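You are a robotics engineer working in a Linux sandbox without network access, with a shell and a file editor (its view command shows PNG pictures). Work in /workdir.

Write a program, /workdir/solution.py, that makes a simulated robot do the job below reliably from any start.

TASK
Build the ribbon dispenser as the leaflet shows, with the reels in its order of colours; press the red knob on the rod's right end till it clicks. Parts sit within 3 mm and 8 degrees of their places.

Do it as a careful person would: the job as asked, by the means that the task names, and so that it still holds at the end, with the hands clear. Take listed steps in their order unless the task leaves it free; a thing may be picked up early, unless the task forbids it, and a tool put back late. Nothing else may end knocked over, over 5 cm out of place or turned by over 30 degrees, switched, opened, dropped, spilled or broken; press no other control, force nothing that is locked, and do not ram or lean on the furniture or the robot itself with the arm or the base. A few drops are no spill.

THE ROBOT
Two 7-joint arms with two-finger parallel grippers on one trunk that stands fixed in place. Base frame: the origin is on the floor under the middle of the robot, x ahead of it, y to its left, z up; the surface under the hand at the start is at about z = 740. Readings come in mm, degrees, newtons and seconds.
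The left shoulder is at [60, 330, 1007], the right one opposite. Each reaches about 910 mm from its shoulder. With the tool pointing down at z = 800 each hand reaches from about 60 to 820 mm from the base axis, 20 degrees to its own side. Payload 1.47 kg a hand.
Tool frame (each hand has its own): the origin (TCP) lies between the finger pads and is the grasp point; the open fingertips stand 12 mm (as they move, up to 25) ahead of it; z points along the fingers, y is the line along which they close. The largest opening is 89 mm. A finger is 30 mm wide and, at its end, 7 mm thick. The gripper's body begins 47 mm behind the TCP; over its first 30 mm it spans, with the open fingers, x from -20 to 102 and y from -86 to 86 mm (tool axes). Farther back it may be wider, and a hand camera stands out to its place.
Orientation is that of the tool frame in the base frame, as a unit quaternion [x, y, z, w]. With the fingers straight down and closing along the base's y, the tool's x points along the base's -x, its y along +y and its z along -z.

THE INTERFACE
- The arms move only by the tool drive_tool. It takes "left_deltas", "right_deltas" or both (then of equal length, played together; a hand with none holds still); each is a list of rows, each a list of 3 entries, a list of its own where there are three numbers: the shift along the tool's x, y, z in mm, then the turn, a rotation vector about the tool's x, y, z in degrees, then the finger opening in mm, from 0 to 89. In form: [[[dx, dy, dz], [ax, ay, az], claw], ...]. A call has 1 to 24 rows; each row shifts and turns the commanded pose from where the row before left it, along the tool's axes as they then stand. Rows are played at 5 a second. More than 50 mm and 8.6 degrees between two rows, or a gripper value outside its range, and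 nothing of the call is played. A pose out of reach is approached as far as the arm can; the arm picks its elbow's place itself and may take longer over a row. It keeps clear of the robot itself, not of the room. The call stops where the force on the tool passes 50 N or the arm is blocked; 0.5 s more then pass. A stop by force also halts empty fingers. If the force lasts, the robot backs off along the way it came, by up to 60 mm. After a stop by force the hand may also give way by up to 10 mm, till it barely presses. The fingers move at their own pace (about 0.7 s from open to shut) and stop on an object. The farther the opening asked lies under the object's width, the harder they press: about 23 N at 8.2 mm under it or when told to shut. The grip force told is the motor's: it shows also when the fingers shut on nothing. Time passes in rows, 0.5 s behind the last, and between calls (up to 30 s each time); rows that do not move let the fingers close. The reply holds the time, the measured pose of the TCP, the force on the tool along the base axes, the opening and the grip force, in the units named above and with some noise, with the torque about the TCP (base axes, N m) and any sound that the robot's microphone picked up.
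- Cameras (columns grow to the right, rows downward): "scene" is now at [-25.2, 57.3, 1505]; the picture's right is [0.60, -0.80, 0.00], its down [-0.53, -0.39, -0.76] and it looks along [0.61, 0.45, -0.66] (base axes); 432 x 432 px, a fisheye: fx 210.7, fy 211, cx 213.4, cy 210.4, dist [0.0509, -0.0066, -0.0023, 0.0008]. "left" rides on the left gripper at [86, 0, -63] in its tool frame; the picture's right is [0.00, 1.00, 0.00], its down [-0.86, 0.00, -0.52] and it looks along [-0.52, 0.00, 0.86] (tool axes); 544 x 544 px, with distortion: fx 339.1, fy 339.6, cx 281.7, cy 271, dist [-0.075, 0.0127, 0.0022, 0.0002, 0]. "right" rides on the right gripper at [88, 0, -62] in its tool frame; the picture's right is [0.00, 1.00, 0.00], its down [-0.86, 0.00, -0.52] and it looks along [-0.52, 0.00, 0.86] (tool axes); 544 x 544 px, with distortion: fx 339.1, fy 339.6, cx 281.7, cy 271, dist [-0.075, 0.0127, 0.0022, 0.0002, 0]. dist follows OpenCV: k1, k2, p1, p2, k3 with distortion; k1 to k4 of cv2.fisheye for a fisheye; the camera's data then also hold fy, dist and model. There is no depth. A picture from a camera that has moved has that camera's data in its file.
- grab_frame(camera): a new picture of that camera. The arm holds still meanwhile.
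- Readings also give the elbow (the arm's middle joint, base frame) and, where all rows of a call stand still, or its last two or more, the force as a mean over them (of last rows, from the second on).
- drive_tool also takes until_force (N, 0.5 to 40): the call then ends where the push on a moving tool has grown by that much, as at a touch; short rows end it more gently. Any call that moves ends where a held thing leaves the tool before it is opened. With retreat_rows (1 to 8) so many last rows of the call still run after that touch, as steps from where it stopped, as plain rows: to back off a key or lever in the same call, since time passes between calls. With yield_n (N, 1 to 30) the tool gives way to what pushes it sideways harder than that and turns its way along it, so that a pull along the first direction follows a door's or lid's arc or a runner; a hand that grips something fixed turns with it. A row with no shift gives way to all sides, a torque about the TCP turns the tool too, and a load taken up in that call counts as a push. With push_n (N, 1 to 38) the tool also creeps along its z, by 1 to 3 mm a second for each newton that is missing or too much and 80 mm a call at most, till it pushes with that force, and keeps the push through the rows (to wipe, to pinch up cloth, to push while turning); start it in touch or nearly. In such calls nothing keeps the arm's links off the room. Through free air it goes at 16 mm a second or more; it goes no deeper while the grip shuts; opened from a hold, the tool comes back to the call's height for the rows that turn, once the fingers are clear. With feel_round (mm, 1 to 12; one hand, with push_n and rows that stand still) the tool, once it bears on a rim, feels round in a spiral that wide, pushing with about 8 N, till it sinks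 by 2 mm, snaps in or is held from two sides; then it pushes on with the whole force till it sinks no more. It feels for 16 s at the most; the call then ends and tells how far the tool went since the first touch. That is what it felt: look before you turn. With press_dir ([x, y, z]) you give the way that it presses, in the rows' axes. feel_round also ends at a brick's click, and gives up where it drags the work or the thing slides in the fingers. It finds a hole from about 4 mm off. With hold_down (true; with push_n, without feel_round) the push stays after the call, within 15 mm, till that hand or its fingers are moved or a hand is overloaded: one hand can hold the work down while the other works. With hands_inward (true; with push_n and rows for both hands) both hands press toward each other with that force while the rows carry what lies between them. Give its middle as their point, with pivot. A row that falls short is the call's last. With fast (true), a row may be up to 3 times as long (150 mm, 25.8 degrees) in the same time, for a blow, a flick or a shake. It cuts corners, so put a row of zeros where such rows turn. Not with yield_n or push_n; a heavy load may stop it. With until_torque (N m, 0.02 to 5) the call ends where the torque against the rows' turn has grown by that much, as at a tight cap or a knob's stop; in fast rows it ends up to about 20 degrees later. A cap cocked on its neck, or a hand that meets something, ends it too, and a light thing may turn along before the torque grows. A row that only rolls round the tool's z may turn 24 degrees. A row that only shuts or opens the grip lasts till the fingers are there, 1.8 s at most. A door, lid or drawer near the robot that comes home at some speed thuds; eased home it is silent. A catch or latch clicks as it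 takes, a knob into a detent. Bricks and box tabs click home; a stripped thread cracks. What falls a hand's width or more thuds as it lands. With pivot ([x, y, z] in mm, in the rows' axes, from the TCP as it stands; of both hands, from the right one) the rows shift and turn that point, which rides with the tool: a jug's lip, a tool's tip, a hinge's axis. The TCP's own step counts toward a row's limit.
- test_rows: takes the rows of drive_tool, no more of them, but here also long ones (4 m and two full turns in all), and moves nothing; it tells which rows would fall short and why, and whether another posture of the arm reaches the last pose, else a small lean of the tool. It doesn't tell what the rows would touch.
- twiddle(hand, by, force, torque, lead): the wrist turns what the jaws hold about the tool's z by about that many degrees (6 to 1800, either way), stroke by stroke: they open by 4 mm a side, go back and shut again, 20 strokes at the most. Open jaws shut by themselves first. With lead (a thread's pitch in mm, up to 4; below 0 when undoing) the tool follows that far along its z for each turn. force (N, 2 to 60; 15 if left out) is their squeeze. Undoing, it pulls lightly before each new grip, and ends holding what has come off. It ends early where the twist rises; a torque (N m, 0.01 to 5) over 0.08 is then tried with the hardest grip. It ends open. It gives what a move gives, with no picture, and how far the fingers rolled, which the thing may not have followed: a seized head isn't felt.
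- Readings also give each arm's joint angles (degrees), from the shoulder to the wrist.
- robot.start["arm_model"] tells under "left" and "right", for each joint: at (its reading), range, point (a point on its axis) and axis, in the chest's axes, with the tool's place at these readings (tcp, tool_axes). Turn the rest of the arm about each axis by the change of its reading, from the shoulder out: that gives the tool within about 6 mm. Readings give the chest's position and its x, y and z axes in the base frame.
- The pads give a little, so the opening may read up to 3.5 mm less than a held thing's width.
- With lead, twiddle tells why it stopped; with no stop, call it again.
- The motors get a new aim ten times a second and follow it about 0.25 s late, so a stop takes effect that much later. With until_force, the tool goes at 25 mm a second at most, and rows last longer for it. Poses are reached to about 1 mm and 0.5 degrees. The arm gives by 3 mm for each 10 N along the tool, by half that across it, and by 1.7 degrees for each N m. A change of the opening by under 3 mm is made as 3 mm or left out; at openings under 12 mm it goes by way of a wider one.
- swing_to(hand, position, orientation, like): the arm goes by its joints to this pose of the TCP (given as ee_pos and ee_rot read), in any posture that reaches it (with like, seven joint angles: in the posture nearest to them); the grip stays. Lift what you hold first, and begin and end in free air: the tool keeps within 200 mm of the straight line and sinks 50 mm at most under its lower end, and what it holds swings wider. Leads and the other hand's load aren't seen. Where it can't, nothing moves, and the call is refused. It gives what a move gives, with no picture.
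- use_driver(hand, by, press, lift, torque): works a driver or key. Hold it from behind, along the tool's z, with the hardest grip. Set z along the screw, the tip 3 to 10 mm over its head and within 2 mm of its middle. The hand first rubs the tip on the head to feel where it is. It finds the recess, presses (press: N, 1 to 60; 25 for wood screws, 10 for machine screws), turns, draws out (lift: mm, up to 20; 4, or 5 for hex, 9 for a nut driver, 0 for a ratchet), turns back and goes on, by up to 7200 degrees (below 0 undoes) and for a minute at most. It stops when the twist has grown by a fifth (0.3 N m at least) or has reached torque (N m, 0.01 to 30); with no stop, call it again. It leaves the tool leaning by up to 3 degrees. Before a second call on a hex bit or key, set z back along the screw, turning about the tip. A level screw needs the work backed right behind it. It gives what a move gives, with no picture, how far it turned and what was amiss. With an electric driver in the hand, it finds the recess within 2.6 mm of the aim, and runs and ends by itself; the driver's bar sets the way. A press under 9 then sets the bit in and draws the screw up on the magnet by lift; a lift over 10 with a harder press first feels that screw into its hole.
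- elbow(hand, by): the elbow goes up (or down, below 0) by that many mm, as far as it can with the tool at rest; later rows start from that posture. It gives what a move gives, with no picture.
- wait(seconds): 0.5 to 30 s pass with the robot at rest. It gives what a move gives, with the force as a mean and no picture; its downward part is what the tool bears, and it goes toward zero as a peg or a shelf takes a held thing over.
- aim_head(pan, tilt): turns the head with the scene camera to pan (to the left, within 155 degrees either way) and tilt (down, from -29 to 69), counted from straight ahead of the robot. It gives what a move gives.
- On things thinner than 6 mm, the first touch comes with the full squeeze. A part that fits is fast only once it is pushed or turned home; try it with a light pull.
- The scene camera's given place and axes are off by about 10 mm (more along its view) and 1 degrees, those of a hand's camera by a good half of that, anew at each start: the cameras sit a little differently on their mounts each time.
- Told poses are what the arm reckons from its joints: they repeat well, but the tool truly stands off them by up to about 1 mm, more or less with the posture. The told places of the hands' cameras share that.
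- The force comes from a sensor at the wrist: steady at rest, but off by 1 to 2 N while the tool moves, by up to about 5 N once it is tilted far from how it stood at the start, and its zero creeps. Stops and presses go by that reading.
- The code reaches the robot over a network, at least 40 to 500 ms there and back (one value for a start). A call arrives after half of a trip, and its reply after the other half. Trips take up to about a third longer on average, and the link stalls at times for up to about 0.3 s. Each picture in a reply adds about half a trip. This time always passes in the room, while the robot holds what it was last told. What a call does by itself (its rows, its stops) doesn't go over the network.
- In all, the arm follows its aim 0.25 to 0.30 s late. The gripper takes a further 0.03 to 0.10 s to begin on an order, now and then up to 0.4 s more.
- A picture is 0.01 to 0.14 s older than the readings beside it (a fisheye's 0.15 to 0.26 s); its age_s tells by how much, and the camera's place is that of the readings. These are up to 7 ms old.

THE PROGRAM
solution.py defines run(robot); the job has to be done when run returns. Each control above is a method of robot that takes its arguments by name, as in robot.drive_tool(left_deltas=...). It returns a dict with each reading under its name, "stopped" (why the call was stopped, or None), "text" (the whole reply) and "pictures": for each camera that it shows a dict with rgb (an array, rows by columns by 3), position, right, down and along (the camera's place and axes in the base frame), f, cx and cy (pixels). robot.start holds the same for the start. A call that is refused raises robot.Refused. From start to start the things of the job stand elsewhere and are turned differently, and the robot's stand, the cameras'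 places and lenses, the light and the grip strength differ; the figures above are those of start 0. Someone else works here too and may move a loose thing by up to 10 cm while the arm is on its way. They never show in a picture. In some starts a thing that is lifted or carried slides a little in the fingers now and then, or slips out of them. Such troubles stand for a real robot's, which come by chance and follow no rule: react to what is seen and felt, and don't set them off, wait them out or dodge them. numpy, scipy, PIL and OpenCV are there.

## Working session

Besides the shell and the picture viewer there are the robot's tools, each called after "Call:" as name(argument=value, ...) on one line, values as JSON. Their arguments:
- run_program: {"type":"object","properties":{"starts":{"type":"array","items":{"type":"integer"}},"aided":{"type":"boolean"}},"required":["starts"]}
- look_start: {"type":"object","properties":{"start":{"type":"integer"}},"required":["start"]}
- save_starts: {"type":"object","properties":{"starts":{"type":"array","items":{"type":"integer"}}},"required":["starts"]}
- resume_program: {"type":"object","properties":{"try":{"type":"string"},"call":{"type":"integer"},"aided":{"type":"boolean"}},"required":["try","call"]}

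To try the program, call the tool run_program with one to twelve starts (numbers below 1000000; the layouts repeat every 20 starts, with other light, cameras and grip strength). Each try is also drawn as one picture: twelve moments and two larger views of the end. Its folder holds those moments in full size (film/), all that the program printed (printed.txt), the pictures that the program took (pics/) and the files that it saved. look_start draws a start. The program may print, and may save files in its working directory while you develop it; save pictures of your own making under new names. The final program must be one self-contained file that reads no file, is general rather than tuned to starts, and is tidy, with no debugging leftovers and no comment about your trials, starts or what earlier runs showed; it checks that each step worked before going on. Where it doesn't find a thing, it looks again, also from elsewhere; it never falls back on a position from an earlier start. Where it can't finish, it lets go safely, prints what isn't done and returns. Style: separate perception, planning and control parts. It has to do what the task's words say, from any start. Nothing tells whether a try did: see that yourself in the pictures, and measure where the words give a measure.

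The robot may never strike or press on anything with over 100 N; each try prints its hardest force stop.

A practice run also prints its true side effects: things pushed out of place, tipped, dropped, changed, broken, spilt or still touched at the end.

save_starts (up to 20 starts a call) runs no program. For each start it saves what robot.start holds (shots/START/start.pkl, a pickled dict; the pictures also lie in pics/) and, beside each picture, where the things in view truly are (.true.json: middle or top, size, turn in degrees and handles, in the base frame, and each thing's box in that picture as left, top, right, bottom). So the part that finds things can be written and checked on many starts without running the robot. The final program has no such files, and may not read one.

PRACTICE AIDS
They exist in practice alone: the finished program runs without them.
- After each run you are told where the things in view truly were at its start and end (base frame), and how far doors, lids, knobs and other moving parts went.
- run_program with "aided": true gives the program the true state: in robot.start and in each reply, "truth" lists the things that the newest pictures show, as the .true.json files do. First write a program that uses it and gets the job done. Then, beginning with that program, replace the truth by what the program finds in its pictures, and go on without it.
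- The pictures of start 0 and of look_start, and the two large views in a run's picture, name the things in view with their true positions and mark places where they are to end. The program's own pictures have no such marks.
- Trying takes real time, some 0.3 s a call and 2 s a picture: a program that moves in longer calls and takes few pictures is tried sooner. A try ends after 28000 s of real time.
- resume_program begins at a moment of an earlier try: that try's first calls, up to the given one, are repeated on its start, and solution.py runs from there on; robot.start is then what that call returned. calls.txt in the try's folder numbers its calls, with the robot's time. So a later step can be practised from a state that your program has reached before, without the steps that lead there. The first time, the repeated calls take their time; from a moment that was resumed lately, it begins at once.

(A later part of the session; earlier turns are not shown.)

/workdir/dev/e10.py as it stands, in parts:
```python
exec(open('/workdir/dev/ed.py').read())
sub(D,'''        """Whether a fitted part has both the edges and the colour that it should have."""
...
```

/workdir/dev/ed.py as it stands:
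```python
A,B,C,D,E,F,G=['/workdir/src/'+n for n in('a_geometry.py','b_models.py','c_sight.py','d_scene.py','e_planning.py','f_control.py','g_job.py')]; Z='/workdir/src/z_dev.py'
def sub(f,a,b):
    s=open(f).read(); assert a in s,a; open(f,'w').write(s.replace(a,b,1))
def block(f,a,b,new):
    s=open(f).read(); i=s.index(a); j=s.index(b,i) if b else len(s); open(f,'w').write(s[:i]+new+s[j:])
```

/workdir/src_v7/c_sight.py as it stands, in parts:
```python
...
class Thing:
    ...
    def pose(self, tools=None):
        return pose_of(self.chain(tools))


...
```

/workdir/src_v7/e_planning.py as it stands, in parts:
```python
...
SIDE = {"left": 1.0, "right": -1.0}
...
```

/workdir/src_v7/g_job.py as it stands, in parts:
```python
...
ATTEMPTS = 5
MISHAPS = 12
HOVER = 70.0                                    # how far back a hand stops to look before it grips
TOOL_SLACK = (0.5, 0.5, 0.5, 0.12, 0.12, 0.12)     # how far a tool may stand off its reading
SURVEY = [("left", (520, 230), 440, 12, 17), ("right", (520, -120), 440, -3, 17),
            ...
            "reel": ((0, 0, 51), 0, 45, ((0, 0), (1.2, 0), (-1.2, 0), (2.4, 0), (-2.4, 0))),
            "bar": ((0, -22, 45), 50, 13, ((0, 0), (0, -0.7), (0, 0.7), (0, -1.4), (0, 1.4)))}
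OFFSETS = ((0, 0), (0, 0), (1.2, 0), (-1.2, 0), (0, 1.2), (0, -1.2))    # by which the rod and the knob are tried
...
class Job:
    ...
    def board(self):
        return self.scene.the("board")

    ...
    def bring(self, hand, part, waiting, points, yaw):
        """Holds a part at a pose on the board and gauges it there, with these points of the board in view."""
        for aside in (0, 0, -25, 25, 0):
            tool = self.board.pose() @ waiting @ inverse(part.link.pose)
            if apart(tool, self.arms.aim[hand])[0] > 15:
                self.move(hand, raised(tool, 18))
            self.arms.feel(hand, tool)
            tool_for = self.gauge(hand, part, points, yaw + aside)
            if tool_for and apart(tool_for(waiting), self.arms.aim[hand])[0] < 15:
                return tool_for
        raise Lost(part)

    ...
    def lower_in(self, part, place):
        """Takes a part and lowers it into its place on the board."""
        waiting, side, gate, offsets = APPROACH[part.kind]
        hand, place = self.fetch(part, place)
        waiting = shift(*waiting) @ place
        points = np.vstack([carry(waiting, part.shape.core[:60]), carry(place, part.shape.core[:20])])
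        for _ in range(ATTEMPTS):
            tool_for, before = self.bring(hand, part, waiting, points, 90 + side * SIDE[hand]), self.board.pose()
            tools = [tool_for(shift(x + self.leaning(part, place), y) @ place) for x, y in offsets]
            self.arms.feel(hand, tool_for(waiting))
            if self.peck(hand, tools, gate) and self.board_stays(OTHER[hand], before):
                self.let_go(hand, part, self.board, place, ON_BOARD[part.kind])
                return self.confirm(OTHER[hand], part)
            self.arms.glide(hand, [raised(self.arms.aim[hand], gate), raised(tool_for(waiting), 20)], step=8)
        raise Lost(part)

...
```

View /workdir/pics/a.png

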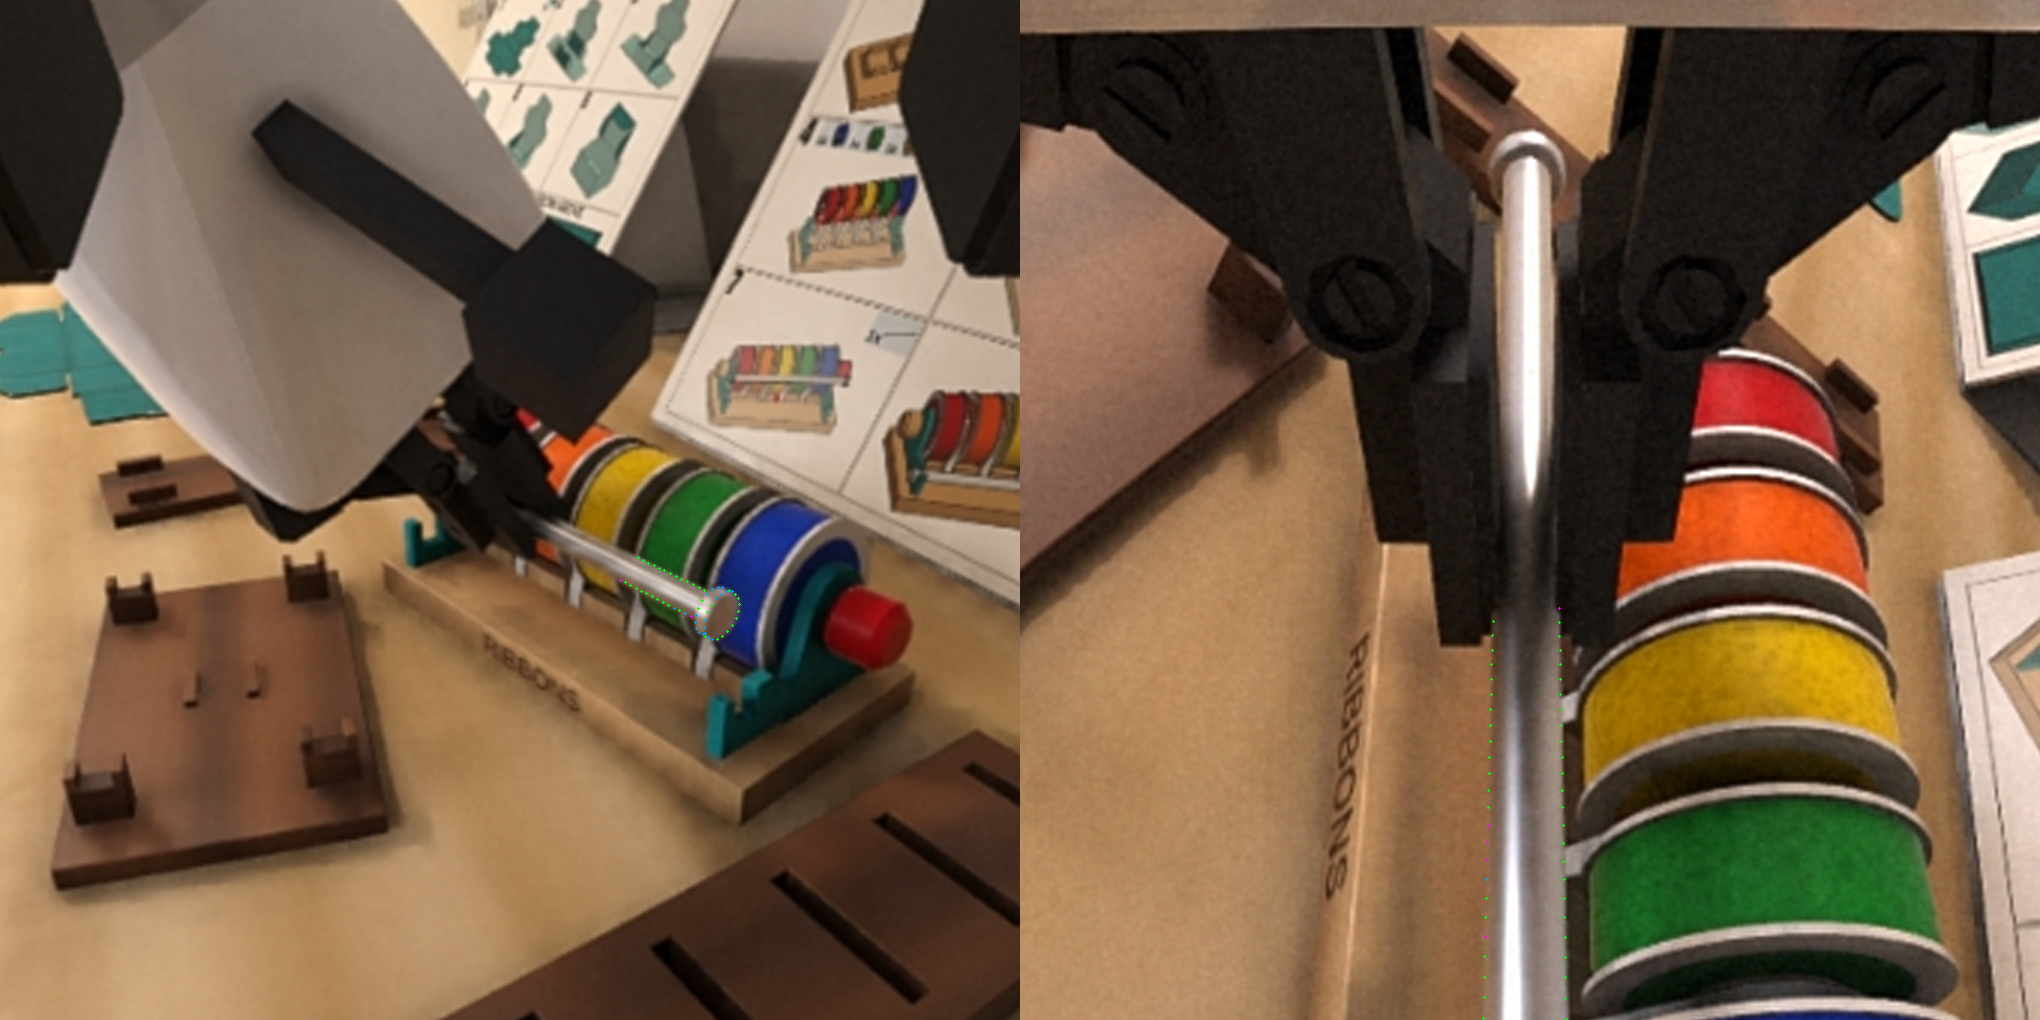

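```bash
cd /workdir && cat src/b_models.py
```

```text
# ---------------------------------------------------------------------------
# Models: the shapes of the things, and of the hand
# ---------------------------------------------------------------------------

PITCH = 31.0          # from slot to slot on the board
SLOT_Y = 11.0         # the slots lie this far behind the board's middle
SLOT_FLOOR = 4.0
BOARD_TOP = 14.0
RIB_TOP = 21.0
AXLE_Z = 44.0         # the rod's height over the table
CHEEK_FACE = 80.5     # the cheeks' outer faces, from the board's middle
BAR_Y, BAR_Z = -31.0, 27.0
ROD_HALF = 96.5
ROD_NECK = -79.5      # where the rod's head meets its shaft
KNOB_HALF = 9.5
FINGER_HALF = 16.0    # half a finger's width


class Box:
    """A box between two corners, given in the frame pose."""

    def __init__(self, low, high, pose=np.eye(4)):
        self.low, self.high = np.minimum(low, high).astype(float), np.maximum(low, high).astype(float)
        self.pose = pose

    def at(self, pose, margin=0.0):
        return Box(self.low - margin, self.high + margin, pose @ self.pose)

    def gap(self, points):
        """How far the points are outside; below zero, inside."""
        local = carry(inverse(self.pose), points)
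        over = np.maximum(self.low - local, local - self.high)
        return np.linalg.norm(np.maximum(over, 0.0), axis=-1) + np.minimum(over.max(axis=-1), 0.0)

    def crossing(self, points, eye):
        """Where the lines from the points to the eye enter and leave the box, and their ways."""
        back = inverse(self.pose)
        points = carry(back, points)
        way = carry(back, eye) - points
        length = np.linalg.norm(way, axis=1)
        way = way / length[:, None] + 1e-9
        a, b = (self.low - points) / way, (self.high - points) / way
        enter = np.maximum(np.minimum(a, b).max(axis=1), 0.6)
        return enter, np.minimum(np.maximum(a, b).min(axis=1), length), way

    def hides(self, points, eye):
        enter, leave, _ = self.crossing(points, eye)
        return leave > enter

    def lattice(self, spacing):
        axes = [np.linspace(a, b, int(np.ceil((b - a) / spacing)) + 1) for a, b in zip(self.low, self.high)]
        return np.stack(np.meshgrid(*axes), axis=-1).reshape(-1, 3)

    def centreline(self):
        return carry(self.pose, np.linspace(0, 1, 25)[:, None] * [0, 0, self.high[2]])

    def skin(self, spacing):
        points = self.lattice(spacing)
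        outside = (np.isclose(points, self.low) | np.isclose(points, self.high)).any(axis=1)
        return carry(self.pose, points[outside])


class Shape:
    """A rigid shape: its creases, its solid, boxes that enclose it, and its flanks if it is round about x."""

    def __init__(self, creases, solid, boxes, flanks=()):
        self.solid, self.boxes, self.flanks = solid, boxes, flanks
        self.hull = Box(np.min([box.low for box in boxes], axis=0), np.max([box.high for box in boxes], axis=0))
        self.middle = (self.hull.low + self.hull.high) / 2
        samples = [self.sample(crease) for crease in creases]
        self.points, self.tangents = (np.vstack(column) for column in zip(*samples))
        lattice = self.hull.lattice(2.0)
        steps = np.vstack([np.eye(3), -np.eye(3)]) * 1.5
        deep = np.all([solid(*(lattice + step).T) & (self.hull.gap(lattice + step) < 0) for step in steps], axis=0)
        self.core = np.random.default_rng(0).permutation(lattice[deep])[:300]
        self.skin = np.vstack([box.skin(6.0) for box in boxes])

    @staticmethod
    def sample(line, spacing=2.0):
        line = np.asarray(line, float)
        legs = np.diff(line, axis=0)
        run = np.r_[0.0, np.cumsum(np.linalg.norm(legs, axis=1))]
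        count = max(1, int(run[-1] / spacing))
        at = (np.arange(count) + 0.5) / count * run[-1]
        leg = np.searchsorted(run, at) - 1
        return line[leg] + unit(legs[leg]) * (at - run[leg])[:, None], unit(legs[leg])

    def edges(self, eye):
        """Points on the creases and on the outline seen from the eye, with their tangents."""
        samples = [(self.points, self.tangents)]
        distance, side = np.hypot(eye[1], eye[2]), np.arctan2(eye[2], eye[1])
        for (x0, r0), (x1, r1) in self.flanks:
            share = (r0 + (r1 - r0) / (x1 - x0) * (eye[0] - x0)) / max(distance, 1e-6)
            if abs(share) < 1:
                for angle in side + np.arccos(share) * np.array([-1, 1]):
                    c, s = np.cos(angle), np.sin(angle)
                    samples.append(self.sample([(x0, r0 * c, r0 * s), (x1, r1 * c, r1 * s)]))
        return tuple(np.vstack(column) for column in zip(*samples))

    def hides(self, points, eye):
        enter, leave, way = self.hull.crossing(points, eye)
        hidden = leave > enter
        depth = enter[hidden, None] + (leave - enter)[hidden, None] * np.linspace(0.03, 0.99, 28) ** 1.4
        probes = points[hidden, None] + way[hidden, None] * depth[..., None]
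        hidden[hidden] = self.solid(*np.moveaxis(probes, -1, 0)).any(axis=1)
        return hidden


def rectangle(x0, x1, y0, y1, z):
    corners = [(x0, y0, z), (x1, y0, z), (x1, y1, z), (x0, y1, z)]
    return [[corners[i - 1], corners[i]] for i in range(4)]


def circle(x, radius, z=0.0):
    angle = np.linspace(0, 2 * np.pi, 73)
    return np.column_stack([np.full(73, x), radius * np.cos(angle), z + radius * np.sin(angle)])


def board_shape():
    """x runs from left to right, y to the back, z up from the table."""
    creases = rectangle(-92, 92, -45, 45, BOARD_TOP)
    for x in PITCH * (np.arange(6) - 2.5):
        creases += rectangle(x - 3.5, x + 3.5, SLOT_Y - 22.5, SLOT_Y + 22.5, BOARD_TOP)
    for x, side in itertools.product(PITCH * (np.arange(5) - 2), (-1, 1)):
        creases += rectangle(x - 11, x + 11, SLOT_Y + 16 * side, SLOT_Y + 22 * side, RIB_TOP)

    def solid(x, y, z):
        u, v = np.abs(x - PITCH * np.clip(np.round(x / PITCH), -2, 2)), np.abs(y - SLOT_Y)
        slot = (np.abs(u - PITCH / 2) < 3.6) & (v < 22.6)
        rib = (u < 10.9) & (v > 16.1) & (v < 21.9) & (z < RIB_TOP - 0.1)
        return (z < BOARD_TOP - 0.1) & (np.abs(x) < 91.9) & (np.abs(y) < 44.9) & ~slot | rib

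    ribs = [Box([-73, SLOT_Y + 16 * side, BOARD_TOP], [73, SLOT_Y + 22 * side, RIB_TOP]) for side in (-1, 1)]
    return Shape(creases, solid, [Box([-92, -45, 0], [92, 45, BOARD_TOP])] + ribs)


def holder_shape(x, y, top, posts):
    def solid(a, b, c):
        return (np.abs(a) < x - 0.1) & (np.abs(b) < y - 0.1) & (c < top - 0.1)

    return Shape(rectangle(-x, x, -y, y, top) + rectangle(-x, x, -y, y, 0.0), solid,
                 [Box([-x, -y, 0], [x, y, top])] + posts)


def plate_shape(arm):
    """A divider, or with its arm toward -y a cheek. x runs through it, z up from the middle of its foot."""
    first = np.arctan2(-26, 22) + np.arccos(14 / np.hypot(26, 22))
    angle = np.linspace(first, np.pi - first, 25)
    arc = np.column_stack([14 * np.cos(angle), 40 + 14 * np.sin(angle)])
    rest = [(-22, 14), (-22, 0)]
    boxes = [Box([-3, -22, 0], [3, 22, 24]), Box([-3, -19, 24], [3, 19, 36]), Box([-3, -15, 36], [3, 15, 54])]
    if arm:
        rest = [(-19.8, 21.7), (-29.5, 29.3), (-37.4, 29.3), (-37.4, 19), (-46.6, 19), (-46.6, 29.3),
                (-52, 29.3), (-52, 10.6), (-22, 10.6), (-22, 0)]
        boxes.append(Box([-3, -52, 10.6], [3, -19, 29.3]))
    corners = [arc[-1], *rest, (22, 0), (22, 14), arc[0]]
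    creases = [[(-2.9, *corner), (2.9, *corner)] for corner in rest[1:] + [(22, 0)]]
    for x in (-2.9, 2.9):
        creases += [[(x, *a), (x, *b)] for a, b in zip(corners, corners[1:])]
        creases += [np.column_stack([np.full(len(arc), x), arc]), circle(x, 5, 40)]
    face = np.zeros((560, 760), np.uint8)
    cv2.fillPoly(face, [np.round((np.vstack([arc, corners[1:-1]]) + [53, 1]) * 10).astype(np.int32)], 1)
    cv2.circle(face, (530, 410), 50, 0, -1)
    face = cv2.erode(face, np.ones((5, 5))) > 0

    def solid(x, y, z):
        row, column = np.clip(z * 10 + 10.5, 0, 559).astype(int), np.clip(y * 10 + 530.5, 0, 759).astype(int)
        return face[row, column] & (np.abs(x) < 2.8)

    return Shape(creases, solid, boxes)


def round_shape(profile, rings, flanks, boxes, bore=0.0):
    """A shape that is round about x; profile and rings are pairs of x and radius."""
    xs, radii = np.array(profile, float).T

    def solid(x, y, z):
        radius = np.hypot(y, z)
        return (radius < np.interp(x, xs, radii) - 0.12) & (radius >= bore) & (x > xs[0] + 0.1) & (x < xs[-1] - 0.1)

    return Shape([circle(*ring) for ring in rings], solid, [Box([a, -r, -r], [b, r, r]) for a, b, r in boxes], flanks)


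def reel_shape():
    profile = [(-11, 28), (-9.5, 28), (-9.49, 26.5), (9.49, 26.5), (9.5, 28), (11, 28)]
    rings = [(x, r) for x in (-11, 11) for r in (28, 22, 12, 7)] + profile[2:4]
    shape = round_shape(profile, rings, [profile[2:4]], [(-11, 11, 28)], bore=7.1)
    shape.boxes = [Box([-11, -y, -z], [11, y, z]) for y, z in ((28, 10), (26, 20), (20, 26), (10, 28))]
    shape.skin = np.vstack([circle(x, 28)[::3] for x in (-11, 0, 11)])
    return shape


def rod_shape():
    """The head lies toward -x."""
    profile = [(-96.5, 8), (-93.5, 11), (-81, 11), (ROD_NECK, 9.5), (ROD_NECK + 0.01, 4), (94, 4), (ROD_HALF, 2)]
    return round_shape(profile, profile, [profile[i:i + 2] for i in (0, 1, 4, 5)],
                       [(-ROD_HALF, ROD_NECK, 11), (ROD_NECK, ROD_HALF, 4)])


def knob_shape():
    """The bore opens toward -x."""
    profile = [(-KNOB_HALF, 9), (-7.5, 11), (6.5, 11), (KNOB_HALF, 8)]
    return round_shape(profile, profile + [(-KNOB_HALF, 5.2)], [profile[1:3], profile[2:4]],
                       [(-KNOB_HALF, KNOB_HALF, 11)])


def bar_shape():
    profile = [(-86.5, 6.5), (-83.5, 6.5), (-83.49, 3.8), (83.49, 3.8), (83.5, 6.5), (86.5, 6.5)]
    return round_shape(profile, profile[:2] + profile[4:], [profile[i:i + 2] for i in (0, 2, 4)],
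                       [(-86.5, -83.5, 6.5), (-83.5, 83.5, 4), (83.5, 86.5, 6.5)])


def fingers_shape():
    """The dark outline that the open fingers show to their own camera, in the tool frame."""
    creases, boxes = [], []
    for side in (-1, 1):
        inner, outer = 45.2 * side, 52.1 * side
        creases += [[(-16, inner, 7.7), (-16, inner, -21.9)], [(-12, inner, 11.7), (12, inner, 11.7)],
                    [(16, outer, 8.1), (16, outer, -3.9)], [(14, 47.2 * side, 12.3), (14, 50.7 * side, 12.3)]]
        boxes.append(Box([-16, inner, -30], [16, outer, 12.3]))
    return Shape(creases, lambda x, y, z: np.zeros(np.shape(x), bool), boxes)


SHAPES = {
    "board": board_shape(),
    "reel holder": holder_shape(128, 28, 8, [Box([-122, -24, 8], [122, 24, 15])]),
    "plate holder": holder_shape(112, 32, 14, []),
    "rod holder": holder_shape(75, 45, 8, [Box([x, y, 8], [x + 12, y + 18, 25]) for x in (-63, 51) for y in (-41, 23)]),
    "cheek": plate_shape(arm=True),
    "divider": plate_shape(arm=False),
    "reel": reel_shape(),
    "rod": rod_shape(),
    "knob": knob_shape(),
    "bar": bar_shape(),
    "fingers": fingers_shape(),
}

LEAFLET = Box([-214, -50, -90], [214, 310, 2])      # a leaflet and its stand: y runs up the sheet, z out of it
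SPACING = {"board": PITCH, "reel holder": 54.0, "plate holder": 37.6}
# The seats of each holder: the kinds of part that a seat may hold, and the seat's place.
SEATS = {
    "reel holder": [(("reel",), shift(SPACING["reel holder"] * (i - 2), 0, 38)) for i in range(5)],
    "plate holder": [(("divider", "cheek"), shift(SPACING["plate holder"] * (i - 2.5), 0, 4)) for i in range(6)],
    "rod holder": [(("rod",), shift(-2, 32, 24)), (("knob",), shift(0, 0, 19)), (("bar",), shift(0, -32, 24))],
}


def places():
    """Where the parts belong on the board: the slots and the bays from left to right, then rod, knob and bar."""
    return ([shift(PITCH * (i - 2.5), SLOT_Y, SLOT_FLOOR) for i in range(6)],
            [shift(PITCH * (i - 2), SLOT_Y, AXLE_Z) for i in range(5)],
            shift(-CHEEK_FACE - 1 - ROD_NECK, SLOT_Y, AXLE_Z), shift(CHEEK_FACE + KNOB_HALF + 1, SLOT_Y, AXLE_Z),
            shift(0, BAR_Y, BAR_Z))


SLOTS, BAYS, ROD_PLACE, KNOB_PLACE, BAR_PLACE = places()
ALL_PLACES = {"cheek": SLOTS[::5], "divider": SLOTS[1:5], "reel": BAYS, "rod": [ROD_PLACE], "knob": [KNOB_PLACE],
              "bar": [BAR_PLACE]}


def fingertip(opening):
    """How far the fingertips stand ahead of the TCP."""
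    return np.sqrt(55.0 ** 2 - (opening / 2 - 8.9) ** 2) - 30.0


def hand_boxes(opening):
    """Boxes that enclose a hand, in its tool frame: first the fingers, last the camera and the wrist."""
    tip, half = fingertip(opening), opening / 2
    boxes = []
    for y0, y1, z0, z1, x in ((half, half + 7.5, tip - 10, tip, FINGER_HALF),
                              (half, half + 12.5, tip - 42, tip - 10, FINGER_HALF),
                              (half - 6, half + 20, tip - 58, tip - 38, 18),
                              (0, max(50, half + 40), -80, tip - 54, 18)):
        boxes += [Box([-x, y0 * side, z0], [x, y1 * side, z1]) for side in (-1, 1)]
    return boxes + [Box([-38, -52, -165], [38, 52, -47]), Box([-66, -21, -136], [-38, 21, -84]),
                    Box([38, -26, -110], [106, 26, -47]), Box([-52, -52, -300], [52, 52, -165])]
```

```bash
cd /workdir && cat dev/build.py; ls dev; cat src/a_geometry.py | head -30
```

```text
"""build.py [final] | [RUN CALL] [extra.py]"""
import sys,glob,pickle,zlib,base64
a=sys.argv[1:]
src=''.join(open(f).read() for f in sorted(glob.glob('/workdir/src/[a-y]_*.py')))
if a[:1]!=['final']:
    extra=open(a.pop()).read() if a and a[-1].endswith('.py') else ''
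    res=None
    if a:
        d=pickle.load(open(glob.glob(f'/workdir/runs/{a[0]}*/snaps.pkl')[0],'rb')); st=d['marks'][int(a[1])][1]
        st['pics']={v['hand']:v['pic'] for s in d['snaps'] for v in s['views']}
        res=base64.b64encode(zlib.compress(pickle.dumps((int(a[1]),st)))).decode()
    src+='\nRESUME=%r\n'%res+open('/workdir/src/z_dev.py').read()+'\n'+extra
open('/workdir/solution.py','w').write(src)
compile(src,'s','exec')
ba.py
base.py
build.py
cal1_0.pkl
cal1_1.pkl
cal2_1.pkl
cal_left.pkl
cal_right.pkl
cam.py
ctl0.py
e1.py
e10.py
e2.py
e3.py
e4.py
e5.py
e6.py
e7.py
e8.py
e9.py
ed.py
ends.py
fit0.py
fit1.py
fit2.py
fit3.py
fitcore.py
lg.sh
lib.py
margins.py
mont.py
moves.py
q.py
sab.py
slides.py
snap.py
t1.py
t10.py
t11.py
t12.py
t13.py
t14.py
t15.py
t2.py
t20.py
t21.py
t22.py
t3.py
t4.py
t5.py
t6.py
t7.py
t8.py
t9.py
"""Builds the ribbon dispenser with two arms.

Parts: geometry, models, perception, planning, control, and the job itself.
Lengths are in mm, angles in degrees, poses are 4 x 4 matrices in the base frame.
"""
import contextlib
import copy
import functools
import itertools

import cv2
import numpy as np
from scipy.spatial import cKDTree
from scipy.spatial.transform import Rotation

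# ---------------------------------------------------------------------------
# Geometry
# ---------------------------------------------------------------------------

UP = np.array([0.0, 0.0, 1.0])


def shift(x=0.0, y=0.0, z=0.0):
    pose = np.eye(4)
    pose[:3, 3] = x, y, z
    return pose


def turn(x=0.0, y=0.0, z=0.0):
    """The turn by a rotation vector."""
```

```bash
cd /workdir && python3 - <<'EOF'
exec(open('/workdir/dev/ed.py').read())
sub(G,'"bar": ((0, -22, 45), 50, 13,','"bar": ((0, -22, 45), 88, 13,')
sub(G,'''        for aside in (0, 0, -25, 25, 0):
            tool = self.board''','''        for aside in ASIDES:
            tool = self.board''')
sub(G,'''        for _ in range(ATTEMPTS):
            tool_for, before = self.bring(hand, part, waiting, points, 90 + side * SIDE[hand]), self.board.pose()
''','''        for aside in ASIDES:
            tool_for = self.bring(hand, part, waiting, points, 90 + side * SIDE[hand] + aside)
            before = self.board.pose()
''')
sub(G,'''MISHAPS = 12
''','''MISHAPS = 12
ASIDES = (0, 0, -25, 25, 0)                     # by how much a look is turned aside from try to try
''')
sub(G,'''TOOL_SLACK = (0.5, 0.5, 0.5, 0.12, 0.12, 0.12)     # how''','''TOOL_SLACK = (0.5, 0.5, 0.5, 0.12, 0.12, 0.12)  # how''')
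EOF
python3 dev/build.py
```

```text
(no output)
```

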